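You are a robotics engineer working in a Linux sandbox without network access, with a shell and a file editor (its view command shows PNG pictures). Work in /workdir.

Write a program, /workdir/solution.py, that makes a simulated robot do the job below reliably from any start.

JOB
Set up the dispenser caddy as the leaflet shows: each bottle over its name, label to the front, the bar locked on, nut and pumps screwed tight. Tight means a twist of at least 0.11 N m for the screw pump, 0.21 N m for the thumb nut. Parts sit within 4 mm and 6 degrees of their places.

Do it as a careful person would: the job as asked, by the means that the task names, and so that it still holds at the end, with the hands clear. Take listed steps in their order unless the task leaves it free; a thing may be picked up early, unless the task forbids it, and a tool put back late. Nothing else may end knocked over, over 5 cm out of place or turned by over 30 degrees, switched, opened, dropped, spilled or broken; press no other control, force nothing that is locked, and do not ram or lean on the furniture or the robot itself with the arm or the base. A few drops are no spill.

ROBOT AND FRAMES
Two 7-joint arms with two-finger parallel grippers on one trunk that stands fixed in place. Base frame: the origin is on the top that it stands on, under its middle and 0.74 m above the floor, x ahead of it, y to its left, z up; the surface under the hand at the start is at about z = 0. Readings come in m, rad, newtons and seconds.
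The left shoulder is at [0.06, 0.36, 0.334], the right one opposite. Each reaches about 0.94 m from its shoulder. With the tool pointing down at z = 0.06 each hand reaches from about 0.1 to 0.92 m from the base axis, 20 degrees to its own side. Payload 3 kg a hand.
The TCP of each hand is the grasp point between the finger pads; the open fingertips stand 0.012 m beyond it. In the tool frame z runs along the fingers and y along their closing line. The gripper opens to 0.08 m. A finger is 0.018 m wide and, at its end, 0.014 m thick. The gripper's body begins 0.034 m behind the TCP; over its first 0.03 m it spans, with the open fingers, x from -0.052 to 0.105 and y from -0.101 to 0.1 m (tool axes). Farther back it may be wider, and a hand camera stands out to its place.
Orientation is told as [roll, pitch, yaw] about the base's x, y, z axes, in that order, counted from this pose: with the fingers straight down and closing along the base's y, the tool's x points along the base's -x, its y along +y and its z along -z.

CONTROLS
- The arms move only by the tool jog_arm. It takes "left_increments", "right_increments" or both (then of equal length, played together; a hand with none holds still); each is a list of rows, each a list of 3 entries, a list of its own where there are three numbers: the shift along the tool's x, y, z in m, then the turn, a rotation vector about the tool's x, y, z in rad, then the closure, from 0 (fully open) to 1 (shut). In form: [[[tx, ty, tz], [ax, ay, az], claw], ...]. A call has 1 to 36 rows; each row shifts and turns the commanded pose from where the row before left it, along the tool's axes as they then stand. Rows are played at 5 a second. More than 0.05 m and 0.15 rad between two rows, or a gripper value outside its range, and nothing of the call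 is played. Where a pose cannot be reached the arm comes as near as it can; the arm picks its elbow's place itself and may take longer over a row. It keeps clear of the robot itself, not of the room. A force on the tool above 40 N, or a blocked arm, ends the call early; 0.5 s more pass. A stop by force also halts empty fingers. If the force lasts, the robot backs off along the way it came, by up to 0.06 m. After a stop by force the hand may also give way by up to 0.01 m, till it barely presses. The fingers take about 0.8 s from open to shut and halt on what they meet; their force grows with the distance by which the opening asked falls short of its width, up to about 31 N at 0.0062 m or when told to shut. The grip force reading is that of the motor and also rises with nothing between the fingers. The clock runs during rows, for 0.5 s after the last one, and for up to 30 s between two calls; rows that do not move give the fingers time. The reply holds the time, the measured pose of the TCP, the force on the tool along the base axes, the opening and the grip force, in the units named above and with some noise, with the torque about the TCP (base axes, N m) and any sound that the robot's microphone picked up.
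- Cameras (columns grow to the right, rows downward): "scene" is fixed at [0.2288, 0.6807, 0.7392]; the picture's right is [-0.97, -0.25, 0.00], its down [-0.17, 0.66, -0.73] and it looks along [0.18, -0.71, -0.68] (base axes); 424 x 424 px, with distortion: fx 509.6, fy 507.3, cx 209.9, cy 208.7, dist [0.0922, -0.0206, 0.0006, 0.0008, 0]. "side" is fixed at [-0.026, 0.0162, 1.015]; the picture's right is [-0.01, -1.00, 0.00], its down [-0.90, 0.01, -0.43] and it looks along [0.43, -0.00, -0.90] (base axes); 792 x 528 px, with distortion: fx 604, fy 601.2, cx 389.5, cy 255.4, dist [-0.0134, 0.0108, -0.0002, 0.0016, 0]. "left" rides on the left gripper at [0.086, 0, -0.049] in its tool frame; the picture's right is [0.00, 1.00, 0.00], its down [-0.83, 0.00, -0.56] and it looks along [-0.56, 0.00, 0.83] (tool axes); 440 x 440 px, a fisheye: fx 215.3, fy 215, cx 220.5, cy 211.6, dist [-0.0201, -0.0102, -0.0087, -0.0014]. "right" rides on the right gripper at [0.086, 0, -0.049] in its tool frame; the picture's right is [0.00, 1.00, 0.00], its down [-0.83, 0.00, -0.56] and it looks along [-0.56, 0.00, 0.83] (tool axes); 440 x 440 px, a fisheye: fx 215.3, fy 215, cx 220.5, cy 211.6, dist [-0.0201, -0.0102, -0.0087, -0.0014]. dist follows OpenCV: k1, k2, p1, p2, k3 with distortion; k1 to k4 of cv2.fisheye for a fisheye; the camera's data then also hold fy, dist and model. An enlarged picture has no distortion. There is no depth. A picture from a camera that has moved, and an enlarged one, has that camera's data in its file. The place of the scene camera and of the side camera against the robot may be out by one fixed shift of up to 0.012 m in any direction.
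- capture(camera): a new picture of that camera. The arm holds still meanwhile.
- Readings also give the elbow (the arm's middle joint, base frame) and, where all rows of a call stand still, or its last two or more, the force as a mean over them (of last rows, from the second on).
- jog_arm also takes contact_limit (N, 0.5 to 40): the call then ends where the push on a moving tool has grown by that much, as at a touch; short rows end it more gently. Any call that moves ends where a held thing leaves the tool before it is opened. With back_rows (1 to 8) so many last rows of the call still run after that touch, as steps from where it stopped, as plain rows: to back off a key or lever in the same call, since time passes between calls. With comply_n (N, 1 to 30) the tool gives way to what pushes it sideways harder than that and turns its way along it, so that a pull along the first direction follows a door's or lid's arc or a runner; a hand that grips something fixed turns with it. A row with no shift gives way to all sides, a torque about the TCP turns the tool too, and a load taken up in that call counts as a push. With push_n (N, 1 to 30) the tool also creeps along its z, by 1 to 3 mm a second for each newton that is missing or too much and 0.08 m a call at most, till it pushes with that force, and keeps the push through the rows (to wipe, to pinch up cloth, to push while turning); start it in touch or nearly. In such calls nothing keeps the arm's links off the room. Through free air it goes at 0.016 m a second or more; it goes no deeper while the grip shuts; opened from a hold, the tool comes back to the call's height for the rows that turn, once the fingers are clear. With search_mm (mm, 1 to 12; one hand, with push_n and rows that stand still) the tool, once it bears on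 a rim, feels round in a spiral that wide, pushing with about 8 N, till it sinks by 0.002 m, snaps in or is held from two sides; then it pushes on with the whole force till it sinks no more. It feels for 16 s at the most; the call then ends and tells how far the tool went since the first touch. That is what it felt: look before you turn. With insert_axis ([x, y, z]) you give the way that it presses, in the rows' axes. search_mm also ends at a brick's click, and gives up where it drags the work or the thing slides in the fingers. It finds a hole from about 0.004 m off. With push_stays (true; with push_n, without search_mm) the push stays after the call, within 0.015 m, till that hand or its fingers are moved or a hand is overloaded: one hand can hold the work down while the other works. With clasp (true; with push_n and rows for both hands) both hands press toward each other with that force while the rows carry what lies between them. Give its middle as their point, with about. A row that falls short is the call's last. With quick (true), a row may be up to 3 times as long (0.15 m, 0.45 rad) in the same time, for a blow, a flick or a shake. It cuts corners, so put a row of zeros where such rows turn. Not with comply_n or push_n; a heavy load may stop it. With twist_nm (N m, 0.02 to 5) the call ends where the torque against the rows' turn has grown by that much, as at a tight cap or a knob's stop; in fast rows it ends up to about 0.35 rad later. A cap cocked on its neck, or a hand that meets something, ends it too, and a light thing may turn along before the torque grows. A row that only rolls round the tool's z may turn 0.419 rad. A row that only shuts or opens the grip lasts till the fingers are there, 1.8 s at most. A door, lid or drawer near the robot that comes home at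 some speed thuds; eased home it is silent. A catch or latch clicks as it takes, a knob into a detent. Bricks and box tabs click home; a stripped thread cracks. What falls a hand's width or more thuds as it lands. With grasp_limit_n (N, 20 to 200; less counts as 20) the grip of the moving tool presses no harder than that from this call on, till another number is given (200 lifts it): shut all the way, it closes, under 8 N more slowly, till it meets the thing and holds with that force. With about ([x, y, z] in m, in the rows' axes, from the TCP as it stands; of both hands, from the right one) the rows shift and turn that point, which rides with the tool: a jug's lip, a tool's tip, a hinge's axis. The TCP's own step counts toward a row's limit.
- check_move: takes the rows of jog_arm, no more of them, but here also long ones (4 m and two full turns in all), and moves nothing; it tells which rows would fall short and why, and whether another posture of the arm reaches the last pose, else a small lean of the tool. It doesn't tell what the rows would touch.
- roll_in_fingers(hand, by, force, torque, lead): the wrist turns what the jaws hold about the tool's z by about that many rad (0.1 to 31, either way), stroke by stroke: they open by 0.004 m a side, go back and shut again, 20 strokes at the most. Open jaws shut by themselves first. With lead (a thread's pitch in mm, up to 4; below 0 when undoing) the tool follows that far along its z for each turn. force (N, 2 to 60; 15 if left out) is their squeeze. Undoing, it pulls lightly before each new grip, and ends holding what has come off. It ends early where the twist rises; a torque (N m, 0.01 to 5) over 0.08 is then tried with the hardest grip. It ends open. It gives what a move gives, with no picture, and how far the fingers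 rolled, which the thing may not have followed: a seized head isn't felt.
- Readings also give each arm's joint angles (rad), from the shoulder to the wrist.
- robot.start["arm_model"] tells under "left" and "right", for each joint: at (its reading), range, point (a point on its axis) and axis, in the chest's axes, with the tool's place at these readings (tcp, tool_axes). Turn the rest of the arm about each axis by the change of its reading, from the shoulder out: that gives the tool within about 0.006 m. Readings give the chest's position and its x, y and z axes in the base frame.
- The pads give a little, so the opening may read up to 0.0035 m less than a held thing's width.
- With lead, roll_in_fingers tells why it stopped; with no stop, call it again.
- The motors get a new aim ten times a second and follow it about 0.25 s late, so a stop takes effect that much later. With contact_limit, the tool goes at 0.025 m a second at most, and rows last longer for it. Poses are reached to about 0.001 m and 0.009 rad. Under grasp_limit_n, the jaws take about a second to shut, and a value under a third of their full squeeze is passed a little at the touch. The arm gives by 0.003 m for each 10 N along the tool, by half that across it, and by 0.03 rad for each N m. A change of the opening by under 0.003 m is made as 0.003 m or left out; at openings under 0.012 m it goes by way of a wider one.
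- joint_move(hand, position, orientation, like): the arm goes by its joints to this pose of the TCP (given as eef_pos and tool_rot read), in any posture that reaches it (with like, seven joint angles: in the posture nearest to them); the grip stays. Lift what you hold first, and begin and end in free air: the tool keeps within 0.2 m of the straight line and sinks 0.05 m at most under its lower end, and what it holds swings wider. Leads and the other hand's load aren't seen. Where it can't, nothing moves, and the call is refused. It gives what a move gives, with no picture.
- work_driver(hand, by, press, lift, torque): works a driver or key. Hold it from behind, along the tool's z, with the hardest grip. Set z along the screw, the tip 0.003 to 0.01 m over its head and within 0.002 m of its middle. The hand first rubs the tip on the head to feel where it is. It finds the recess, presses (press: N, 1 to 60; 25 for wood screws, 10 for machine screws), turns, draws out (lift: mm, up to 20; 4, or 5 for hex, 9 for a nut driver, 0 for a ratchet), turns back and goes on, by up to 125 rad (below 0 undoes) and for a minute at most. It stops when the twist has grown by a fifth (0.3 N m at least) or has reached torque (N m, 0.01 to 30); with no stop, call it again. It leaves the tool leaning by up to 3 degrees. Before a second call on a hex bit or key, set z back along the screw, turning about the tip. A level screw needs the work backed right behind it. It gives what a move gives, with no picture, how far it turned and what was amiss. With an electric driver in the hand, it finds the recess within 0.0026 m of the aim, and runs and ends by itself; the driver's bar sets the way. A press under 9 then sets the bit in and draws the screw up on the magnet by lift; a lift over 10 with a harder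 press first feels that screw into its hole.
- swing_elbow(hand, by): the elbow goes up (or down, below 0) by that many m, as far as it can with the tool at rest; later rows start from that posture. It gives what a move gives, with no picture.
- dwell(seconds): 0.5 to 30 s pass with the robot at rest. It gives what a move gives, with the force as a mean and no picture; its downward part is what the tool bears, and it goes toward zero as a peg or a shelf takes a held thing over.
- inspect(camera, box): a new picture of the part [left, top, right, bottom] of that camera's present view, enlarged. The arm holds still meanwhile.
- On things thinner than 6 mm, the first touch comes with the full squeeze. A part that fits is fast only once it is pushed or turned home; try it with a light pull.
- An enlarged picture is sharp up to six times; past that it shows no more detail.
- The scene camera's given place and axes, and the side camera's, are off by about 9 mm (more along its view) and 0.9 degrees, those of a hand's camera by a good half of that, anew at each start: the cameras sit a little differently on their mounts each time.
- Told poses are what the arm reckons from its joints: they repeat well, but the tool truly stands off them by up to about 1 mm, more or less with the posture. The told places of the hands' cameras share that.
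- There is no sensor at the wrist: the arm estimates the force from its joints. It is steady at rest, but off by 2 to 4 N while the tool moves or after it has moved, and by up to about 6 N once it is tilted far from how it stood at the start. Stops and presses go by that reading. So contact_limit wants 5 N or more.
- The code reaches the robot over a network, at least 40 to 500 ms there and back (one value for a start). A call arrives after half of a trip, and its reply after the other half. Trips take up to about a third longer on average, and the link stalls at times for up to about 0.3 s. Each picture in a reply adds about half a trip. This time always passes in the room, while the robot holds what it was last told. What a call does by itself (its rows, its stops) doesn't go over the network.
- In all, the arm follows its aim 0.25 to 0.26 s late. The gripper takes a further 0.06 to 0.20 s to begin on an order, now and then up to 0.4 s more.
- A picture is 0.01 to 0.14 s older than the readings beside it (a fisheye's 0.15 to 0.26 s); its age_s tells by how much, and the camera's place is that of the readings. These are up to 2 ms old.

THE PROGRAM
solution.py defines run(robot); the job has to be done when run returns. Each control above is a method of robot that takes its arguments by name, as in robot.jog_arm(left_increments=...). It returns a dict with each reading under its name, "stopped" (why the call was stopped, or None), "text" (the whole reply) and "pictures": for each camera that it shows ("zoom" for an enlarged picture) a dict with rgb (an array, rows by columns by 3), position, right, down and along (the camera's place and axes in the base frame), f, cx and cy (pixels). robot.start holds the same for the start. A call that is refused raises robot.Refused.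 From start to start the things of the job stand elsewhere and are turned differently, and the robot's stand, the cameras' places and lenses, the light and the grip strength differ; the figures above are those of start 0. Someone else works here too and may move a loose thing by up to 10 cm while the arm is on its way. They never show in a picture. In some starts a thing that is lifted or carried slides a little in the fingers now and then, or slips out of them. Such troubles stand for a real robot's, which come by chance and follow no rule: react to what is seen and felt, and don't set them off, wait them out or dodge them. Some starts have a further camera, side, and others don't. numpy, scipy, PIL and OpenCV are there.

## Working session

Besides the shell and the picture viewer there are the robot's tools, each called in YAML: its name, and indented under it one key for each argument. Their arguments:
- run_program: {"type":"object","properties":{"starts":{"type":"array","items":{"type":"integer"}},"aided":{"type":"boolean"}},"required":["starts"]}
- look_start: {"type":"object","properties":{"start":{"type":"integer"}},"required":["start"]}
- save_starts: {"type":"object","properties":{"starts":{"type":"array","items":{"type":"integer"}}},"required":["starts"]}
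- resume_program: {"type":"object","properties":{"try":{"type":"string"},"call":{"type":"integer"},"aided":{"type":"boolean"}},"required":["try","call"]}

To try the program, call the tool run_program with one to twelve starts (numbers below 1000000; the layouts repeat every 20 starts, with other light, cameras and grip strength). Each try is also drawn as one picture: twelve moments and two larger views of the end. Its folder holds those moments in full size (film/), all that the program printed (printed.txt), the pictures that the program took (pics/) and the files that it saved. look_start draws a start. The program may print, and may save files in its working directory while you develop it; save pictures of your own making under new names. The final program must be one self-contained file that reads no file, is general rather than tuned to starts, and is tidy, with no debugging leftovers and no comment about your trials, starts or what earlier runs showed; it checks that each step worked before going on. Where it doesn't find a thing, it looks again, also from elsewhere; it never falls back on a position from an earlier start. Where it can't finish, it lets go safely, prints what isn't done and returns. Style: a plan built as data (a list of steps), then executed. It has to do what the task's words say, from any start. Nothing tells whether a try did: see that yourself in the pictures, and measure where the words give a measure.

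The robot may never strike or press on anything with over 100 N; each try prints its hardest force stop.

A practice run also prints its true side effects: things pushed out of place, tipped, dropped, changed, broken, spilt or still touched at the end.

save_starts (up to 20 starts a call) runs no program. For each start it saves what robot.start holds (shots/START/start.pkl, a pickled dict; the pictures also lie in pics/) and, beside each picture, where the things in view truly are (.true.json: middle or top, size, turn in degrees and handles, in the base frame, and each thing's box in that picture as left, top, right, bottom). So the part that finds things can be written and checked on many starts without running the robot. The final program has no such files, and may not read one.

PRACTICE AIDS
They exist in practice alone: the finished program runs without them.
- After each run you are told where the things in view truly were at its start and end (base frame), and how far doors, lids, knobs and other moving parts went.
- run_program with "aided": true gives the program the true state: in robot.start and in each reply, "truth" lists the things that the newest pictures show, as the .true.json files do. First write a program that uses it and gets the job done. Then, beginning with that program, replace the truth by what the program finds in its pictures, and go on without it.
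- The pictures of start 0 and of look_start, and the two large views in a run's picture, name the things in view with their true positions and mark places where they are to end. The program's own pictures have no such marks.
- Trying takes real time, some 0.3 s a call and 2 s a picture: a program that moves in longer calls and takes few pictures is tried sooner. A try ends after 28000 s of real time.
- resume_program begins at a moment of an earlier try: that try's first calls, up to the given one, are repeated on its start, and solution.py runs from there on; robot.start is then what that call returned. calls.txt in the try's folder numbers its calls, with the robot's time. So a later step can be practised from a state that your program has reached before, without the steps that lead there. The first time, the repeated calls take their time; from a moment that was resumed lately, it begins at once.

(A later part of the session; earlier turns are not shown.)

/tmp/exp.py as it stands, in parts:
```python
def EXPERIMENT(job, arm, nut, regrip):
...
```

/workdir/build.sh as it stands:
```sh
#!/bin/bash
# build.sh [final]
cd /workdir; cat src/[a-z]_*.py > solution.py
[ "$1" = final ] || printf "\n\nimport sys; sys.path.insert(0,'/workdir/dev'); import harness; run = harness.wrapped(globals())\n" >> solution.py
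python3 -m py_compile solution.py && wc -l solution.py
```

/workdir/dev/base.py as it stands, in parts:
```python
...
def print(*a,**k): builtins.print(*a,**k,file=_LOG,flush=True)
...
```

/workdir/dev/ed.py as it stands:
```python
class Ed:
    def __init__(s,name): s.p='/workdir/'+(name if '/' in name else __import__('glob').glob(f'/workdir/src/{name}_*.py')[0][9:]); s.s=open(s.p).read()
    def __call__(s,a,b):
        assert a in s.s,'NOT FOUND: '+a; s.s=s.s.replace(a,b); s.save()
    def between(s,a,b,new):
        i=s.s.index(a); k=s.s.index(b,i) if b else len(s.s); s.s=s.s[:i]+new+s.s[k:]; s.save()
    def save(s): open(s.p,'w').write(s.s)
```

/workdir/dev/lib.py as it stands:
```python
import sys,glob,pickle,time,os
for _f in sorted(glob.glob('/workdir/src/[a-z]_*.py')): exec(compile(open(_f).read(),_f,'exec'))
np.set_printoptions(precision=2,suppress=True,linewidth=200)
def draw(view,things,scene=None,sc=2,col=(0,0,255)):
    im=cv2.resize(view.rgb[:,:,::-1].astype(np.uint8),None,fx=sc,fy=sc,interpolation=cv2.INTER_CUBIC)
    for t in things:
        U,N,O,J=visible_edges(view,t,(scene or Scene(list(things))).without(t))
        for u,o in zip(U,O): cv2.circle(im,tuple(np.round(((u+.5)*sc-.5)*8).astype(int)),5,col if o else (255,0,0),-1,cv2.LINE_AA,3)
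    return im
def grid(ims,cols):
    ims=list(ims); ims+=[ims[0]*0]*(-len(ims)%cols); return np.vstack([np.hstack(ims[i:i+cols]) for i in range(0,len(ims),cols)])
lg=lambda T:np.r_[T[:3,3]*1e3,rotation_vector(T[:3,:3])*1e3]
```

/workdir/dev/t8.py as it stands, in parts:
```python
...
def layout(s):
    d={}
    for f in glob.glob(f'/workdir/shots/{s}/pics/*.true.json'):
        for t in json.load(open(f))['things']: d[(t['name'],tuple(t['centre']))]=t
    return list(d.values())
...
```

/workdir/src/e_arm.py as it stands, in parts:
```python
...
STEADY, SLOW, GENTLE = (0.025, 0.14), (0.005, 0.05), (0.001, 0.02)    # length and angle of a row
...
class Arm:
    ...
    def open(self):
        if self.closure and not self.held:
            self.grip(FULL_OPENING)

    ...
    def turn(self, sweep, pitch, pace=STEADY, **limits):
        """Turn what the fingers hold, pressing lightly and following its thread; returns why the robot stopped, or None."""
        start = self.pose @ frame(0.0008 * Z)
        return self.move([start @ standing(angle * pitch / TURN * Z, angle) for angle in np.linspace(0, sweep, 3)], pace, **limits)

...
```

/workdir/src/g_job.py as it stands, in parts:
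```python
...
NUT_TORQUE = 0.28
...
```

```bash
cd /workdir && cat dev/harness.py && ls runs | tail -12 && ls runs/028_start10 && cat dev/resume.txt
```

```text
"""dev only: wraps the program's namespace with logging; also replays logs offline"""
import pickle,time,os,sys,traceback,builtins,numpy as np,cv2
np.set_printoptions(precision=2,suppress=True,linewidth=220)
TN={'caddy':'dispenser caddy','bar':'locking bar','nut':'thumb nut','pump':'screw pump'}
def pack(r):
    r=dict(r); r['pictures']={k:dict(p,rgb=cv2.imencode('.png',np.asarray(p['rgb']))[1]) for k,p in (r.get('pictures') or {}).items()}; return r
def unpack(r):
    r=dict(r); r['pictures']={k:dict(p,rgb=cv2.imdecode(p['rgb'],1)) for k,p in r['pictures'].items()}; return r
def records(path):
    with open(path,'rb') as f:
        while True:
            try: yield pickle.load(f)
            except (EOFError,pickle.UnpicklingError): return
class Stop(BaseException): pass
class Proxy:
    def __init__(s,robot,out,save=True):
        s.r=robot; s.Refused=robot.Refused; s.n=0; s.out=out; s.truth={}; s.t=0
        s.f=open('calls.pkl','wb') if save else None
        s.start=s.note('start',{},robot.start)
    def note(s,name,k,r):
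        if s.f: pickle.dump((name,k,pack(r)),s.f); s.f.flush()
        if r.get('truth') and r.get('pictures'):
            for n in {t['name'] for t in r['truth']}:
                new=[t for t in r['truth'] if t['name']==n]
                s.truth[n]=new+([t for t in s.truth.get(n,[]) if all(np.linalg.norm(np.subtract(t['centre'],u['centre']))>.02 for u in new)][:3-len(new)] if n=='screw pump' else [])
        s.t=r.get('t',s.t)
        return {k:v for k,v in r.items() if k!='truth'}
    def __getattr__(s,name):
        def f(**k):
            s.n+=1
            try: r=getattr(s.r,name)(**k)
            except s.Refused as e:
                s.out('REFUSED',name,e)
                if s.f: pickle.dump((name,k,dict(refused=str(e),pictures={})),s.f)
                raise
            if isinstance(s.r,Replay): s.n=s.r.i
            ex=[x for x in r['text'].split('\n') if x.strip() and not x.startswith(('left_','right_','chest','t:','head pan','truth')) and 'joints allow' not in x and 'every row' not in x and not x.startswith('hardest press') and 'another posture' not in x]
            if ex and name not in('capture','inspect'):
                h=k.get('hand') or ('left' if 'left_increments' in k else 'right')
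                s.out('   >',name,h[0],r.get(h+'_eef_pos'),r.get(h+'_contact_force'),' | '.join(ex).replace("the force on the tool changed by as much as was asked; the commanded pose now lies on the row's line, as far along as the tool got",'CONTACT')[:230])
            return s.note(name,k,r)
        return f
class Replay:
    class Refused(Exception): pass
    def __init__(s,path,stop=10**9):
        s.R=list(records(path)); s.i=0; s.start=unpack(s.R[0][2]); s.stop=stop
    def __getattr__(s,name):
        def f(**k):
            while name!='check_move' and s.i+1<len(s.R) and s.R[s.i+1][0]=='check_move': s.i+=1
            if s.i+1>=min(len(s.R),s.stop+1): raise Stop('end of log')
            if s.R[s.i+1][0]!=name:
                if name=='check_move': return dict(text='every row is in reach')
                raise Stop(f'diverged at {s.i+1}: {name} vs {s.R[s.i+1][0]}')
            s.i+=1; r=s.R[s.i][2]
            if 'refused' in r: raise s.Refused(r['refused'])
            return unpack(r)
        return f
def instrument(g,robot,save=True,logfile='log.txt'):
    F=open(logfile,'w') if logfile else sys.stdout; t0=time.time(); P=None
    def out(*a): builtins.print(f'[{P.n if P else 0:4d} {P.t if P else 0:5.0f} {time.time()-t0:4.0f}]',*a,file=F,flush=True)
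    P=Proxy(robot,out,save); g['P']=P; g['out']=out
    def pr(*a):
        out('##',*a)
        if save and not str(a[0]).startswith('done'): builtins.print(P.n,*a)
    g['print']=pr
    def err(item,pose=None):
        pose=item.pose if pose is None else pose
        if pose is None: return 'None'
        m=g['apply'](pose,(item.shape.low+item.shape.high)/2); T=P.truth.get(TN.get(item.name,item.name)); tilt=np.degrees(g['tilt_of'](pose)); yaw=np.degrees(g['heading'](pose[:3,0]))
        s=f'{(pose[:3,3]*1e3).round(1)} y{yaw:.0f} t{tilt:.1f}'
        if T:
            t=min(T,key=lambda t:np.linalg.norm(t['centre']-m)); s+=f' err{((m-t["centre"])*1e3).round(1)} dy{(yaw-t["yaw"]+180)%360-180:.0f} T{t["tilt"]}'
        return s
    g['err']=err; last={}
    def wrap(owner,name,after=None,before=None):
        fn=owner[name] if isinstance(owner,dict) else getattr(owner,name)
        def w(*a,**k):
            if before: before(*a,**k)
            r=fn(*a,**k)
            if after: after(r,*a,**k)
            return r
        if isinstance(owner,dict): owner[name]=w
        else: setattr(owner,name,w)
    g['hook']=wrap; J=g['Job']; fs=lambda f:f's{f.support:.1f} m{f.match:.2f} o{f.outline:.2f}'
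    wrap(J,'__init__',lambda r,j,*a:g.update(JOB=j))
    E=g['Evidence']; wrap(E,'follow',lambda r,*a:last.update(fit=r))
    wrap(g,'locate',lambda r,item,gs,views,sc:out(f' locate {item.name} v{len(views)}',fs(r),f'sc{r.score*1e4:.0f}',err(item,r.pose) if r.pose is not None else None))
    wrap(J,'confirm',lambda r,j,item,*a:(not r or not last['fit'].present) and out(' confirm',item.name,r,fs(last['fit']),err(item)))
    fn=J.refit
    def refit(j,item,*a,**k):
        p0=item.pose
        try: fn(j,item,*a,**k)
        finally: f=last['fit']; st=g['step_between'](p0,f.pose,p0[:3,3]); out(' refit',item.name,fs(f),'d',(st[:3]*1e3).round(1),np.degrees(st[3:]).round(1),err(item,f.pose))
    J.refit=refit
    wrap(g,'calibrate',lambda r,m,item,*a:out('calibrate',round(r*1e3,2),(m.error[:3,3]*1e3).round(1),(g['rotation_vector'](m.error[:3,:3])*1e3).round(1),err(item)))
    pat=[]
    wrap(g,'lettering',lambda r,*a:pat.append(None if r is None else round(float(r)*1e3,1)))
    wrap(g,'read_label',lambda r,b,*a:(out(' label',r,pat,err(b)),pat.clear()))
    def gr(grasp): return f'spot{(grasp[:3,3]*1e3).round(1)} z{grasp[:3,2].round(2)} x{grasp[:3,0].round(2)}'
    wrap(J,'plan_pick',lambda r,j,part,*a:out('PICK',part.name,r[0].side,gr(r[1]),'out',(r[2][-1]*1e3).round()))
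    wrap(J,'set_down',lambda r,j,arm,pl:out('SET',arm.held.name,r,'z',round((arm.held.pose[2,3]-pl.pose[2,3])*1e3,1),'on',pl.anchor.name if pl.anchor else ('table',pl.pose[:3,3].round(2),pl.pose[2,2].round(1))))
    wrap(J,'plan_stroke',lambda r,j,part,*a:out('TURN',part.name,r[0].side,round(r[2],2),{k[0]:round(float(v[1]),2) for k,v in j.threads.items()}))
    def snap(r,j,*a):
        if save: pickle.dump(dict(poses=[i.pose for i in j.all],rest=j.rest.pose,fitted=[(j.all.index(p),o) for p,o in j.fitted.items()],threads=j.threads,cams=[(a.camera.error,a.camera.table) for a in j.arms],table=(j.scene.left,j.scene.right,j.scene.back)),open(f'state_{P.n}.pkl','wb'))
    wrap(J,'__init__',lambda r,j,*a:setattr(j,'all',list(j.items)))
    wrap(J,'examine',snap); wrap(J,'fit_in',snap); wrap(J,'get_bearings',snap)
    wrap(g['Scene'],'find_sides',lambda r,s,*a:out('table',round(s.left,3),round(s.right,3),round(s.back,3)))
    return P
def restore(g,S):
    J=g['Job']; init=J.__init__
    def new(j,robot):
        init(j,robot); j.rest.pose=S['rest']; j.threads=S['threads']; j.scene.left,j.scene.right,j.scene.back=S['table']
        for i,p in zip(j.all,S['poses']): i.pose=p
        for a,(e,t) in zip(j.arms,S['cams']): a.camera.error,a.camera.table=e,t
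        for i,o in S['fitted']: j.fit_in(j.all[i],o)
        P=g['PLAN']; P[0].action=lambda j:None; names=list(g['POCKETS'])
        P[1].names=[(n,) for n in names if j.bottles[n] not in j.fitted]; P[2].names=[()]*(j.bar not in j.fitted); P[3].names=[()]*(j.nut not in j.fitted)
        P[4].names=[(n,) for n in names if not any(p.name=='pump' and abs(o[0,3]-g['POCKETS'][n])<.01 for p,o in j.fitted.items())]
        P[:]=[s for s in P if s.names][:S.get('steps',9)]
    J.__init__=new
def wrapped(g):
    run=g['run']
    def go(robot):
        resumed=robot.start['t']>1
        if resumed:
            folder,n,*steps=open('/workdir/dev/resume.txt').read().split(); folder='/workdir/runs/'+folder; start={}
            for i,(_,_,r) in zip(range(int(n)+1),records(folder+'/calls.pkl')): start.update({k:v for k,v in r.items() if k not in('pictures','refused')})
            robot.start={**start,**robot.start}
        P=instrument(g,robot)
        if resumed: restore(g,dict(pickle.load(open(f'{folder}/state_{n}.pkl','rb')),steps=int(steps[0])+1 if steps else 9))
        try: run(P)
        except Exception: g['out'](traceback.format_exc()); builtins.print(traceback.format_exc()[-600:])
        g['out']('END')
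    return go
026_start7
027_start13
027_start18
027_start3
027_start5
027_start9
028_start10
028_start13
028_start18
028_start2
028_start3
028_start9
calls.pkl
calls.txt
film
film.png
log.txt
pics
printed.txt
solution.py
state_103.pkl
state_1083.pkl
state_149.pkl
state_161.pkl
state_215.pkl
state_226.pkl
state_273.pkl
state_283.pkl
state_329.pkl
state_376.pkl
state_387.pkl
state_435.pkl
state_514.pkl
state_543.pkl
state_557.pkl
state_598.pkl
state_700.pkl
state_712.pkl
state_756.pkl
state_859.pkl
state_877.pkl
state_924.pkl
state_976.pklcat: dev/resume.txt: No such file or directory
```

```bash
cd /workdir && echo "028_start10 435 1" > dev/resume.txt && grep -n "EXPERIMENT" solution.py && tail -5 solution.py && sed -n '430,440p' runs/028_start10/calls.txt | cut -c1-150
```

```text
1886:        EXPERIMENT(self, arm, nut, regrip)
2020:def EXPERIMENT(job, arm, nut, regrip):
        out(tag, 'nut', T['thumb nut'][0]['yaw'], T['thumb nut'][0]['centre'], 'caddy', T['dispenser caddy'][0]['yaw'], T['dispenser caddy'][0]['centre'], 'rel', (T['thumb nut'][0]['yaw']-T['dispenser caddy'][0]['yaw'])%360)
    arm.loosen(); tr('after light')
    for force, limit in ((20,.15),(20,.2),(20,.25),(20,.3),(200,.2),(200,.2),(200,.25),(200,.25),(200,.3),(200,.3),(200,.35),(200,.35),(200,.4),(200,.5),(200,.7)):
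        regrip(BAR_TOP, force); p=arm.pose; s=arm.turn(0.3, 0, GENTLE, twist_nm=limit); a=separation(p, arm.pose)[1]; f=arm.reading('finger_force'); arm.loosen()
        tr(f'F{force} {f} lim{limit} turned {a:.3f} stop {bool(s)}')
430 770.1 s inspect
431 770.9 s check_move
432 777.8 s joint_move
433 779.3 s dwell
434 779.8 s capture
435 780.4 s inspect
436 784.1 s joint_move
437 786.2 s joint_move
438 788.2 s joint_move
439 788.7 s check_move
440 789.1 s check_move
```

resume_program:
  try: "028_start10"
  call: 435
  aided: true

```text
start 10: the program ran to its end; ended at 1387 s after 298 calls; force stops 0; side effects: none; picture: runs/029_start10/film.png
truly, at the start (base frame, m): dispenser caddy middle [0.362, 0.131, 0.059], turned 121.0 degrees; shampoo bottle middle [0.247, 0.591, 0.056], turned 124.0 degrees; conditioner bottle middle [0.246, 0.361, 0.056], turned -87.0 degrees; body wash bottle middle [0.408, 0.308, 0.056], turned -174.0 degrees; locking bar middle [0.166, 0.164, 0.015], turned -77.0 degrees; screw pump middle [0.317, -0.083, 0.076], turned -77.0 degrees; screw pump middle [0.34, -0.144, 0.076], turned -69.0 degrees; screw pump middle [0.388, -0.264, 0.011], turned 66.0 degrees; thumb nut middle [0.213, -0.015, 0.011], turned -70.0 degrees; leaflet middle [0.587, 0.228, 0.133], turned -87.0 degrees; pump stand middle [0.348, -0.14, 0.047], turned -69.0 degrees
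truly, at the end (base frame, m): dispenser caddy middle [0.36, 0.129, 0.059], turned 118.0 degrees; shampoo bottle middle [0.406, 0.045, 0.064], turned 118.0 degrees; conditioner bottle middle [0.372, 0.106, 0.064], turned 119.0 degrees; body wash bottle middle [0.339, 0.167, 0.064], turned 119.0 degrees; locking bar middle [0.359, 0.132, 0.101], turned 119.0 degrees; screw pump middle [0.317, -0.083, 0.076], turned -77.0 degrees; screw pump middle [0.34, -0.144, 0.076], turned -69.0 degrees; screw pump middle [0.388, -0.264, 0.011], turned 66.0 degrees; thumb nut middle [0.307, 0.227, 0.115], turned -149.0 degrees
```

```bash
cd /workdir && cut -c1-260 runs/029_start10/log.txt
```

```text
[   0   780    0] ## done: find the things on the table
[  12   803   15]  locate nut v2 s0.6 m0.92 o0.66 sc11 [303.4 226.9 111. ] y125 t0.0 err[-0.6 -0.1 -0.5] dy-108 T0
[  17   812   19] TURN nut right 3.0 {}
[  24   822   24]  refit caddy s0.4 m0.67 o0.70 d [0.4 0.3 0. ] [0. 0. 0.] [362.2 131.5   0. ] y121 t0.0 err[1.2 0.5 1. ] dy0 T0
[  24   822   25]  refit nut s0.4 m0.92 o0.57 d [-0.1  0.2  0.7] [0. 0. 0.] [304.  227.5 111.7] y125 t0.0 err[-0.   0.5  0.2] dy-108 T0
[ 151  1149  368] after light nut -146.0 [0.305, 0.225, 0.115] caddy 120.0 [0.36, 0.128, 0.059] rel 94.0
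[ 157  1162  384]    > jog_arm r [0.3055, 0.2256, 0.1178] [0.3, 2.3, -1.6] stopped in row 5 (right hand): the torque grew by the amount asked; the commanded pose is now the measured one
[ 160  1166  387] F20 17.0 lim0.15 turned 0.050 stop True nut -146.0 [0.305, 0.226, 0.115] caddy 120.0 [0.361, 0.128, 0.059] rel 94.0
[ 164  1172  402]    > jog_arm r [0.3061, 0.2261, 0.1182] [-1.7, -1.1, 2.1] stopped in row 10 (right hand): the torque grew by the amount asked; the commanded pose is now the measured one
[ 167  1178  405] F20 16.5 lim0.2 turned 0.129 stop True nut -146.0 [0.306, 0.226, 0.115] caddy 119.0 [0.36, 0.128, 0.059] rel 95.0
[ 173  1186  422]    > jog_arm r [0.3039, 0.2264, 0.1189] [2.2, -1.1, 2.3] stopped in row 11 (right hand): the torque grew by the amount asked; the commanded pose is now the measured one
[ 176  1193  426] F20 17.1 lim0.25 turned 0.160 stop True nut -147.0 [0.306, 0.226, 0.115] caddy 119.0 [0.36, 0.129, 0.059] rel 94.0
[ 182  1201  445]    > jog_arm r [0.304, 0.2268, 0.1183] [0.9, 0.7, 0.7] stopped in row 11 (right hand): the torque grew by the amount asked; the commanded pose is now the measured one
[ 185  1208  449] F20 15.7 lim0.3 turned 0.147 stop True nut -147.0 [0.306, 0.227, 0.115] caddy 119.0 [0.36, 0.129, 0.059] rel 94.0
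[ 191  1215  459]    > jog_arm r [0.3043, 0.2268, 0.1186] [1.4, -0.2, -0.1] stopped in row 3 (right hand): the torque grew by the amount asked; the commanded pose is now the measured one
[ 194  1220  463] F200 27.7 lim0.2 turned 0.005 stop True nut -147.0 [0.307, 0.227, 0.115] caddy 119.0 [0.36, 0.129, 0.059] rel 94.0
[ 198  1225  472]    > jog_arm r [0.3045, 0.227, 0.1182] [1.7, -1.0, 1.8] stopped in row 3 (right hand): the torque grew by the amount asked; the commanded pose is now the measured one
[ 201  1229  476] F200 27.7 lim0.2 turned 0.015 stop True nut -147.0 [0.307, 0.227, 0.115] caddy 118.0 [0.36, 0.129, 0.059] rel 95.0
[ 206  1235  492]    > jog_arm r [0.3039, 0.2277, 0.1192] [1.3, -0.1, 1.2] stopped in row 13 (right hand): the torque grew by the amount asked; the commanded pose is now the measured one
[ 209  1243  496] F200 28.2 lim0.25 turned 0.195 stop True nut -147.0 [0.307, 0.227, 0.115] caddy 118.0 [0.36, 0.129, 0.059] rel 95.0
[ 213  1247  505]    > jog_arm r [0.3036, 0.2272, 0.1186] [-0.1, 0.7, 1.4] stopped in row 4 (right hand): the torque grew by the amount asked; the commanded pose is now the measured one
[ 216  1252  508] F200 28.2 lim0.25 turned 0.038 stop True nut -147.0 [0.307, 0.228, 0.115] caddy 118.0 [0.36, 0.129, 0.059] rel 95.0
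[ 222  1259  518]    > jog_arm r [0.3033, 0.2272, 0.1184] [-0.3, -1.9, 1.5] stopped in row 5 (right hand): the torque grew by the amount asked; the commanded pose is now the measured one
[ 225  1264  521] F200 28.2 lim0.3 turned 0.054 stop True nut -147.0 [0.307, 0.228, 0.115] caddy 118.0 [0.36, 0.129, 0.059] rel 95.0
[ 231  1271  531]    > jog_arm r [0.3034, 0.227, 0.1186] [0.9, 1.9, -0.6] stopped in row 4 (right hand): the torque grew by the amount asked; the commanded pose is now the measured one
[ 234  1276  535] F200 28.3 lim0.3 turned 0.016 stop True nut -147.0 [0.307, 0.228, 0.115] caddy 118.0 [0.36, 0.129, 0.059] rel 95.0
[ 239  1282  549]    > jog_arm r [0.3046, 0.2276, 0.1184] [1.9, -1.4, -0.2] stopped in row 12 (right hand): the torque grew by the amount asked; the commanded pose is now the measured one
[ 242  1288  552] F200 27.2 lim0.35 turned 0.159 stop True nut -147.0 [0.307, 0.228, 0.115] caddy 118.0 [0.36, 0.129, 0.059] rel 95.0
[ 246  1293  567]    > jog_arm r [0.3044, 0.2275, 0.1181] [2.1, 0.8, 0.6] stopped in row 12 (right hand): the torque grew by the amount asked; the commanded pose is now the measured one
[ 249  1300  571] F200 27.6 lim0.35 turned 0.156 stop True nut -147.0 [0.307, 0.228, 0.115] caddy 118.0 [0.36, 0.129, 0.059] rel 95.0
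[ 255  1307  587]    > jog_arm r [0.3037, 0.2278, 0.1189] [4.5, 0.1, 1.2] stopped in row 11 (right hand): the torque grew by the amount asked; the commanded pose is now the measured one
[ 258  1314  591] F200 28.2 lim0.4 turned 0.155 stop True nut -147.0 [0.307, 0.228, 0.115] caddy 118.0 [0.36, 0.129, 0.059] rel 95.0
[ 264  1321  608]    > jog_arm r [0.3033, 0.2278, 0.1179] [5.8, 4.2, 0.3] stopped in row 12 (right hand): the torque grew by the amount asked; the commanded pose is now the measured one
[ 267  1329  612] F200 27.9 lim0.5 turned 0.180 stop True nut -147.0 [0.307, 0.228, 0.115] caddy 118.0 [0.36, 0.129, 0.059] rel 95.0
[ 273  1336  631]    > jog_arm r [0.304, 0.228, 0.118] [1.5, 5.1, -1.0] stopped in row 15 (right hand): the torque grew by the amount asked; the commanded pose is now the measured one
[ 276  1344  634] F200 27.9 lim0.7 turned 0.218 stop True nut -149.0 [0.307, 0.228, 0.115] caddy 118.0 [0.36, 0.129, 0.059] rel 93.0
[ 282  1352  650]    > jog_arm r [0.3042, 0.2273, 0.1181] [-0.7, 1.7, 1.7] stopped in row 12 (right hand): the torque grew by the amount asked; the commanded pose is now the measured one
[ 290  1366  671]    > jog_arm r [0.3029, 0.2278, 0.1181] [1.4, 4.0, 1.7] stopped in row 14 (right hand): the torque grew by the amount asked; the commanded pose is now the measured one
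[ 296  1378  679]  refit caddy s0.5 m0.68 o0.74 d [-1.4 -2.1  0. ] [ 0.   0.  -2.5] [360.7 129.5   0. ] y119 t0.0 err[0.7 0.5 1. ] dy1 T0
[ 296  1378  679]  refit nut s0.3 m0.93 o0.64 d [ 0.2  0.1 -0.5] [0. 0. 0.] [307.1 227.7 103.6] y111 t0.0 err[ 0.1  0.7 -0.9] dy-100 T0
[ 296  1378  679] ## done: screw the nut tight
[ 298  1386  683] END
```

```bash
cd /workdir/dev && cat > /tmp/e1.py <<'EOF'
from ed import Ed
g=Ed('g')
g("        EXPERIMENT(self, arm, nut, regrip)\n","")
g("NUT_TORQUE = 0.28","NUT_TORQUE = 0.35")
g("arm.turn(0.25, 0, GENTLE, twist_nm=NUT_TORQUE)","arm.turn(0.6, 0, GENTLE, twist_nm=NUT_TORQUE)")
EOF
PYTHONPATH=. python3 /tmp/e1.py; cd ..; ./build.sh
cat dev/runsim.sh; cat dev/sim.py
```

```text
2017 solution.py
export OMP_NUM_THREADS=1; cd /workdir/dev; M=$1; (timeout 570 python3 sim.py $M 13 1 2 3 4 10 11 12 14 0 > /tmp/s1.txt 2>&1 & timeout 570 python3 sim.py $M 5 6 7 8 9 15 16 17 18 19 > /tmp/s2.txt 2>&1; wait); cat /tmp/s1.txt /tmp/s2.txt | cut -c1-330
"""kinematic stand-in: sim.py [-m] starts"""
import sys; sys.path.insert(0,"/workdir/dev")
exec(open("/workdir/dev/lib.py").read()); from t8 import layout
RIGHT={0:-.602,2:-.602,4:-.558,7:-.718,8:-.682,10:-.502,14:-.594,15:-.606,16:-.61,17:-.566,19:-.642,13:-.606}
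class Fake:
    class Refused(Exception): pass
    def __init__(s,n):
        s.start=pickle.load(open(f'/workdir/shots/{n}/start.pkl','rb')); s.calls=0
    def set(s,side,pose,q=None):
        a=s.job.rig.arms[side]; q=a.posture(pose) if q is None else q; s.calls+=1
        r={'stopped':None,'text':'',f'{side}_eef_pos':pose[:3,3],f'{side}_tool_rot':Rotation.from_matrix(pose[:3,:3]@DOWN).as_euler('xyz')}
        if q is None: print('   !no IK',side,pose[:3,3])
        else:
            r[f'{side}_joint angles']=q; P=a.linkage.forward(q)[1]; r[f'{side}_elbow']=P[3]
            s.miny=min(getattr(s,'miny',1),P[2:5,1].min()-s.job.scene.right)
        return r
    def jog_arm(s,left_increments=None,right_increments=None,**k):
        side='left' if left_increments else 'right'; a=s.job.rig.arms[side]; pose=a.pose
        for t,w,c in left_increments or right_increments: pose=pose@frame(t,rotation(w))
        r=s.set(side,pose); w=(1-c)*.08
        if c==1: w=a.held.width(a.grasp) if a.held else s.target
        r[f'{side}_gripper_width']=w; return r
    def joint_move(s,hand,position,orientation,like): return s.set(hand,frame(position,Rotation.from_euler('xyz',orientation).as_matrix()@DOWN),np.array(like))
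    def check_move(s,**k): return dict(text='every row is in reach')
    def dwell(s,**k): return dict(stopped=None)
    def roll_in_fingers(s,hand,**k):
        p=s.job.rig.arms[hand].pose; p[2,3]=.1185; return dict(s.set(hand,p),text='rose to the torque')
class V:
    def __init__(s,a): s.eye=apply(a.pose,CAMERA)
Arm.look=lambda a,p=None:V(a)
read_label=lambda *a:True
calibrate=lambda *a:0
Scene.find_sides=lambda *a:None
class J(Job):
    def take_stock(j,views,items,slack,anew=None):
        for it in items:
            if it.pose is None: it.pose=j.truth[it]
        if j.rest.pose is None: j.rest.pose=j.rest0
    def refit(j,*a,**k): pass
    def approach(j,arm,part,grasp):
        j.rig.robot.target=part.width(grasp); return Job.approach(j,arm,part,grasp)
    def check_all(j): j.views_of(j.caddy,2,j.arms); j.leave()
    def watch(j,part,view):
        part.pose[2,3]=max(part.pose[2,3],.108 if part.name=='pump' else .104); o=inverse(j.caddy.pose)@part.pose
        if part.name=='pump' and any(j.necks[n] is part.goals[0] and t>12.7 for n,(f,t) in j.threads.items()): o=o@spin(.5*Z)
        return o
    def plan_stroke(j,*a):
        r=Job.plan_stroke(j,*a); j.log[-1]+=r[0].side[0]; return r
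    def plan_pick(j,part):
        t=time.time(); r=Job.plan_pick(j,part); j.log.append(f"{part.name[:4]}:{r[0].side[0]}{np.degrees(HALF-tilt_of(part.pose@r[1])):.0f}"+(f'({time.time()-t:.0f}s)' if time.time()-t>15 else '')+('/slide' if len(r[2])>1 else '')+('/LEN' if abs(r[1][2,1])>.7 else '')); return r
    def set_down(j,arm,place):
        r=Job.set_down(j,arm,place); j.placed=(arm.held,place.pose); j.log[-1]+='>'+(place.anchor.name[:4] if place.anchor else 'TABLE')+f"{np.degrees(HALF-tilt_of(arm.pose)):.0f}"; return r
    def deliver(j,*a):
        Job.deliver(j,*a); it,P=j.placed; it.pose=P
        if it is j.nut and -.5<P[2,2]<-.1: it.pose=frame(P[:3,3]*(1,1,0)+.0148*Z,rotation(turn_onto(P[:3,2],P[:3,2]*(1,1,0)))@P[:3,:3])
def trial(n,seed=0,move=False):
    rng=np.random.default_rng(n+100*seed); rb=Fake(n); j=J(rb); rb.job=j; j.log=[]; T=layout(n); j.truth={}; j.scene.right=RIGHT.get(n,-.58); j.scene.left=.65
    names={'dispenser caddy':[j.caddy],'pump stand':[j.stand],'leaflet':[j.leaflet],'locking bar':[j.bar],'thumb nut':[j.nut],'screw pump':list(j.pumps),**{k+' bottle':[b] for k,b in j.bottles.items()}}; lie=[]
    for t in T:
        if names.get(t['name']):
            it=names[t['name']].pop()
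            if t['tilt']>20: lie.append((it,t)); continue
            P=standing(0*Z,np.radians(t['yaw'])); it.pose=shifted(P,np.array(t['centre'])-apply(P,it.shape.middle))
            if abs(it.pose[2,3])<.0011: it.pose[2,3]=0
    if j.nut.pose is None: j.nut.pose=frame((.26,-.2,0))
    for it in names['screw pump']: lie.append((it,dict(centre=[.3,-.35,0])))
    j.rest.pose=j.rest0=j.bar.pose@frame((.005,0,-REST_TOP))
    for it,t in lie:
        room=Room(j.scene)
        for k in range(300):
            rest=it.rests[rng.integers(2)]; P=standing(0*Z,np.radians(t.get('yaw',0))-heading(rest[:3,0]) if k<20 and not move else rng.uniform(0,TURN))@rest; it.pose=shifted(P,(np.array(t['centre'])+rng.normal(size=3)*k*.0004-apply(P,it.shape.middle))*(1,1,0))
            if room.gap(it)>.0005: break
    if move and seed%2==0: j.nut.pose=j.nut.pose@j.nut.rests[1]
    if move:
        for it in rng.choice([*j.bottles.values(),j.nut,j.caddy,j.stand][:5],2,replace=False):
            room,p0=Room(j.scene.without(it)),it.pose
            for k in range(100):
                it.pose=nudged(p0,np.r_[rng.uniform(.03,.1)*compass(rng.uniform(0,TURN)),0,0,rng.normal()*.3],it.middle)
                if room.gap(it)>.015: break
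            else: it.pose=p0
    for it in j.items: j.truth[it]=it.pose; it.pose=None
    j.rest.pose=None; t0=time.time(); msg='OK'
    try:
        for step in PLAN:
            for names in step.names: getattr(j,step.action.__name__)(*names)
    except Trouble as e: msg=f'TROUBLE {step.task.format(*names)[:25]}: {e}'
    print(n,msg,f'{time.time()-t0:.0f}s calls {rb.calls} wall {rb.miny:.2f}',' '.join(j.log),flush=True); return j
if __name__=='__main__':
    A=sys.argv[1:]; seed=int(A.pop(0)[2:]) if A[0].startswith('-m') else 0
    for n in map(int,A): j=trial(n,seed,seed>0)
```

```bash
cd /workdir/dev && sed -i "s/        r\[f'{side}_gripper_width'\]=w; return r/        r[f'{side}_gripper_width']=w; r['stopped']='torque' if 'twist_nm' in k else None; return r/" sim.py && ./runsim.sh
```

```text
13 OK 22s calls 380 wall 0.14 sham:l30>cadd30 cond:r30>cadd30 body:r15>cadd15 bar:r15>cadd15 nut:r15>cadd15r pump:r0>cadd0rrrrr pump:r0>cadd0rrrrr pump:r0>cadd0rrrrr
1 OK 34s calls 440 wall 0.10 sham:l45>TABLE45 sham:l15>cadd15 cond:l45>cadd45 body:l0>cadd0 bar:l0>cadd0 nut:l0>cadd0l pump:l15>cadd15lllll pump:l0>cadd0lllll pump:r30/LEN>TABLE30 pump:r30>pump60 pump:r0>cadd0rrrrr
2 OK 33s calls 440 wall 0.09 sham:l45>cadd45 cond:r30>TABLE30 cond:r0>cadd0 body:r15>cadd15 bar:r0>cadd0 nut:l0>cadd0l pump:r15>cadd15rllll pump:r0>cadd0rrrrr pump:r30>pump60 pump:r0>cadd0rrrrr
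3 OK 29s calls 431 wall 0.12 sham:l30>TABLE30 sham:l15>cadd15 cond:r15>cadd15 body:l15>cadd15 bar:l15>cadd15 nut:l15>cadd15l pump:l15>cadd15lllll pump:l0>cadd0lllll pump:r30>pump60 pump:r0>cadd0rrrrr
4 OK 38s calls 470 wall 0.05 sham:l45>TABLE45 sham:l30>cadd30 cond:r15>cadd15 body:l15>cadd15 bar:r15>cadd15 nut:r15>cadd15r pump:r15>cadd15rrrrr pump:r15>cadd15rllll pump:r30/LEN>TABLE30 pump:r0>TABLE0 pump:r30>pump60 pump:r15>cadd15rrrrr
   !no IK right [ 0.36 -0.39  0.08]
   !no IK right [ 0.36 -0.39  0.08]
10 OK 30s calls 452 wall 0.01 sham:l15>cadd15 cond:r30>cadd30 body:l15>cadd15 bar:r0>TABLE0 bar:r0>cadd0 nut:l30>cadd30r pump:r15>cadd15rrrrr pump:r0>cadd0lllll pump:r45>pump45 pump:r0>cadd0lllll
11 OK 26s calls 435 wall 0.09 sham:l30>cadd30 cond:l45>TABLE45 cond:l15>cadd15 body:l30>cadd30 bar:r0>cadd0 nut:l15>cadd15l pump:r15>cadd15rllll pump:r15>cadd15rllll pump:r45>pump45 pump:r15>cadd15rrrrr
12 OK 23s calls 396 wall 0.15 sham:l15>cadd15 cond:l30>cadd30 body:l15>cadd15 bar:r0>cadd0 nut:l15>cadd15l pump:r15>cadd15rrrrr pump:r0>cadd0rrrrr pump:r0>cadd0rrrrr
14 OK 29s calls 431 wall 0.06 sham:l0>cadd0 cond:l30>cadd30 body:l0>cadd0 bar:l0>cadd0 nut:l15>cadd15l pump:r15>cadd15rllll pump:r15>cadd15rrrrr pump:r30/LEN>TABLE30 pump:r30>pump60 pump:r0>cadd0rrrrr
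0 TROUBLE screw a pump tight on the: there is no way to take the pump and put it down 28s calls 371 wall 0.08 sham:l0>cadd0 cond:r30>cadd30 body:l0>cadd0 bar:l0>cadd0 nut:l15>cadd15l pump:r0>cadd0rllll pump:r30>pump60 pump:r0>cadd0rllll
5 OK 25s calls 390 wall 0.11 sham:l0>cadd0 cond:l30>cadd30 body:l0>cadd0 bar:l15>cadd15 nut:l0>cadd0l pump:l0>cadd0lllll pump:l0>cadd0lllll pump:r45>cadd45rllll
6 OK 28s calls 438 wall 0.06 sham:r30>cadd30 cond:l30>cadd30 body:l0>cadd0 bar:l0>cadd0 nut:l15>cadd15l pump:r15>cadd15rllll pump:r15>cadd15rrrrr pump:r15>TABLE15 pump:r30>pump60 pump:r15>cadd15rrrrr
7 TROUBLE screw a pump tight on the: there is no way to take the pump and put it down 21s calls 357 wall 0.13 sham:l45>cadd45 cond:r15>cadd15 body:r0>cadd0 bar:l15>cadd15 nut:r45>cadd45r pump:r45>cadd45rllll pump:r45>cadd45rrrrr
8 OK 26s calls 411 wall 0.07 sham:l15>cadd15 cond:l15>cadd15 body:l0>cadd0 bar:l0>cadd0 nut:r30>cadd30r pump:r0>cadd0rrrrr pump:r0>cadd0rrrrr pump:r45>pump45 pump:r0>cadd0rrrrr
9 OK 20s calls 385 wall 0.12 sham:l30>cadd30 cond:r15>cadd15 body:r15>cadd15 bar:r15>cadd15 nut:r45>cadd45r pump:r15>cadd15rrrrr pump:r15>cadd15rrrrr pump:r15>cadd15rrrrr
15 OK 24s calls 398 wall 0.06 sham:l30>cadd30 cond:l30>cadd30 body:l0>cadd0 bar:l0>cadd0 nut:l0>cadd0l pump:r15>cadd15rllll pump:r0>cadd0rllll pump:r45>cadd45rrrrr
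16 OK 33s calls 446 wall 0.08 sham:l45>cadd45 cond:l30>cadd30 body:l0>cadd0 bar:l0>TABLE0 bar:l0>cadd0 nut:l15>cadd15l pump:r15>cadd15rrrrr pump:r15>cadd15rrrrr pump:r15/LEN>TABLE15 pump:r30>pump60 pump:r0>cadd0lllll
17 OK 29s calls 430 wall 0.07 sham:l45>TABLE45 sham:l0>cadd0 cond:l45>cadd45 body:l15>cadd15 bar:l15>cadd15 nut:l15>cadd15l pump:r15>cadd15rllll pump:l0>cadd0lllll pump:r45>pump45 pump:r0>cadd0rllll
18 OK 21s calls 392 wall 0.06 sham:l0>cadd0 cond:r15>cadd15 body:l0>cadd0 bar:l0>cadd0 nut:r15>cadd15r pump:r0>cadd0rrrrr pump:r0>cadd0rrrrr pump:r0>cadd0rrrrr
19 TROUBLE screw the nut tight: there is no way to take the nut and put it down 28s calls 129 wall 0.22 sham:l30>cadd30 cond:r15>cadd15 body:l0>cadd0 bar:l0>cadd0
```

```bash
cd /workdir/dev && cat d1.py; cat t8.py | head -30; OMP_NUM_THREADS=1 python3 - <<'EOF'
import sys
exec(open("/workdir/dev/lib.py").read()); from t8 import layout
for n in (0,7,19):
    print(n)
    for t in layout(n): print('  ',t['name'],t['centre'],t.get('yaw'),t.get('tilt'))
EOF
```

```text
import sys,collections; __name__='x'; exec(open('sim.py').read())
def diag(j,part,levels):
    room=Room(j.scene); rest=Room(j.scene.without(part)); holds=holds_on(part,part.pose); ways=list(itertools.islice(ways_out(part,rest),5))
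    print(' DIAG',part.name,part.pose[:3,3],'z',part.pose[:3,2],'x',part.pose[:3,0],'ways',[w[-1].round(2).tolist() for w in ways],'gap',rest.gap(part), 'stand',j.stand.pose[:3,3],j.stand.pose[:3,0],'caddy',j.caddy.pose[:3,3],j.caddy.pose[:3,0])
    C=collections.Counter(); H=[]
    for arm in j.arms:
        for grp in holds:
            for c,g in grp:
                hand=part.pose@g; key=arm.side[0]+str(round(np.degrees(HALF-tilt_of(hand))))
                if arm.strain(hand)==np.inf: continue
                k='fit' if hand_fits(arm,hand,part.opening(g),room)<=SNUG else 'ik' if arm.posture(hand) is None else 'route' if not arm.route(PARKING[arm.side],backed(hand),room,part.opening(g)) else 'ok'
                C[key+k]+=1
                if k=='ok': H.append((arm,g)); break
    print('  holds',dict(C))
    for places in levels:
        C=collections.Counter(); opts=[(a.strain(part.pose@g)+a.strain(p.pose@g)+p.cost,a,g,p) for a,g in H for p in places]; opts=sorted([o for o in opts if o[0]<np.inf],key=lambda o:o[0])[:100]
        for c,arm,grasp,place in opts:
            hand=part.pose@grasp; w=part.width(grasp); out=next((P for P in ([shifted(hand,o) for o in wy] for wy in ways) if rest.clearance(arm,along_path([hand]+P,.012,1),w)>SNUG),None); h2=place.pose@grasp
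            k='out' if not out else 'fits' if hand_fits(arm,h2,part.opening(grasp),rest)<=SNUG else 'entr' if rest.clearance(arm,between(h2,place.entrance(grasp),.015,1),w)<=SNUG else 'ikplace' if arm.posture(h2) is None else 'route' if not way_to_place(arm,part,grasp,out[-1],place,rest) else 'ok'
            C[arm.side[0]+k]+=1
        print('   places',len(places),dict(C))
o=J.plan_pick
def pp(j,part):
    levels=j.places_for(part)
    if sum(l.startswith(part.name[:4]) and 'TABLE' in l for l in j.log)>1: diag(j,part,levels); raise Trouble('loop')
    try: return o(j,part)
    except Trouble: diag(j,part,levels); raise
J.plan_pick=pp
A=sys.argv[1:]; seed=int(A.pop(0)[2:]) if A[0].startswith('-m') else 0
for n in map(int,A): j=trial(n,seed,seed>0)
from lib import *
import json
def layout(s):
    d={}
    for f in glob.glob(f'/workdir/shots/{s}/pics/*.true.json'):
        for t in json.load(open(f))['things']: d[(t['name'],tuple(t['centre']))]=t
    return list(d.values())
if __name__=='__main__':
  for s in range(20):
    T=layout(s); l=[t for t in T if t['name']=='leaflet'][0]
    far=apply(standing(np.r_[l['centre'][:2],0],np.radians(l['yaw'])),leaflet_shape().corners)[:,0].max()
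    msg=f"{s} leaflet {l['centre'][:2]} {l['yaw']} far {far:.3f} other x {max(t['centre'][0] for t in T if t is not l)} ymin {min(t['centre'][1] for t in T)}"
    f=glob.glob(f'/workdir/runs/00[68]_start{s}/log.pkl')
    if f:
        L=pickle.load(open(f[0],'rb')); M={h:Mount() for h in('left','right')}
        views=[View(i['pic'],M[i['hand']],[hand_at(frame(*i['pose']),i['width'])]) for i in L['items'] if i['tag']=='survey']
        sc=Scene(robot_body()+[Thing(leaflet_shape(),standing(np.r_[l['centre'][:2],0],np.radians(l['yaw'])))]); sc.find_table(views)
        xs,ys=np.arange(.55,.95,.004),np.arange(sc.right+.03,sc.left-.03,.01); G=np.stack(np.meshgrid(xs,ys,0,indexing='ij'),-1)[:,:,0]; E=[]
        for v in views:
            seen=v.sees(G.reshape(-1,3),sc.things).reshape(G.shape[:2]); im=sample(v.smooth,v.project(G))
            E.append(np.where(seen[2:]&seen[:-2],np.linalg.norm(im[2:]-im[:-2],axis=2),np.nan))
        E=np.hstack(E); m=np.nan_to_num(np.nanmedian(E,1)); pk=[i for i in range(1,len(m)-1) if m[i]>=m[i-1] and m[i]>m[i+1] and m[i]>.03]
        msg+=f" right {sc.right:.3f} peaks {[(round(float(xs[i+1]),3),round(float(m[i]),2)) for i in pk]}"
    print(msg)
0
   dispenser caddy [0.432, 0.071, 0.059] -83.0 0
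   shampoo bottle [0.422, 0.335, 0.056] 16.0 0
   conditioner bottle [0.237, 0.285, 0.056] -98.0 0
   body wash bottle [0.419, 0.258, 0.056] -114.0 0
   locking bar [0.302, 0.086, 0.015] -88.0 0
   screw pump [0.405, -0.15, 0.021] 19.0 90
   screw pump [0.428, -0.246, 0.076] -84.0 0
   screw pump [0.457, -0.35, 0.011] 69.0 90
   thumb nut [0.253, -0.116, 0.011] -94.0 0
   leaflet [0.617, 0.033, 0.133] -91.0 0
   pump stand [0.437, -0.245, 0.047] -84.0 0
   bar rest [0.303, 0.081, 0.006] -88.0 0
7
   dispenser caddy [0.34, -0.054, 0.059] -82.0 0
   shampoo bottle [0.271, 0.279, 0.056] -65.0 0
   conditioner bottle [0.122, 0.123, 0.056] -106.0 0
   body wash bottle [0.215, 0.12, 0.056] 3.0 0
   locking bar [0.133, -0.106, 0.015] -118.0 0
   screw pump [0.256, -0.292, 0.076] -98.0 0
   screw pump [0.256, -0.357, 0.076] -90.0 0
   screw pump [0.24, -0.51, 0.011] -125.0 90
   thumb nut [0.241, -0.218, 0.011] -72.0 0
   leaflet [0.529, -0.035, 0.133] -94.0 0
   pump stand [0.265, -0.357, 0.047] -90.0 0
19
   dispenser caddy [0.35, -0.019, 0.059] -111.0 0
   shampoo bottle [0.265, 0.422, 0.056] 102.0 0
   conditioner bottle [0.158, 0.201, 0.056] -71.0 0
   body wash bottle [0.393, 0.194, 0.056] -122.0 0
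   locking bar [0.165, -0.014, 0.015] -61.0 0
   screw pump [0.327, -0.256, 0.076] -83.0 0
   screw pump [0.344, -0.319, 0.076] -75.0 0
   screw pump [0.371, -0.416, 0.011] 63.0 90
   thumb nut [0.211, -0.263, 0.011] -102.0 0
   leaflet [0.572, 0.0, 0.133] -90.0 0
   pump stand [0.353, -0.316, 0.047] -75.0 0
```

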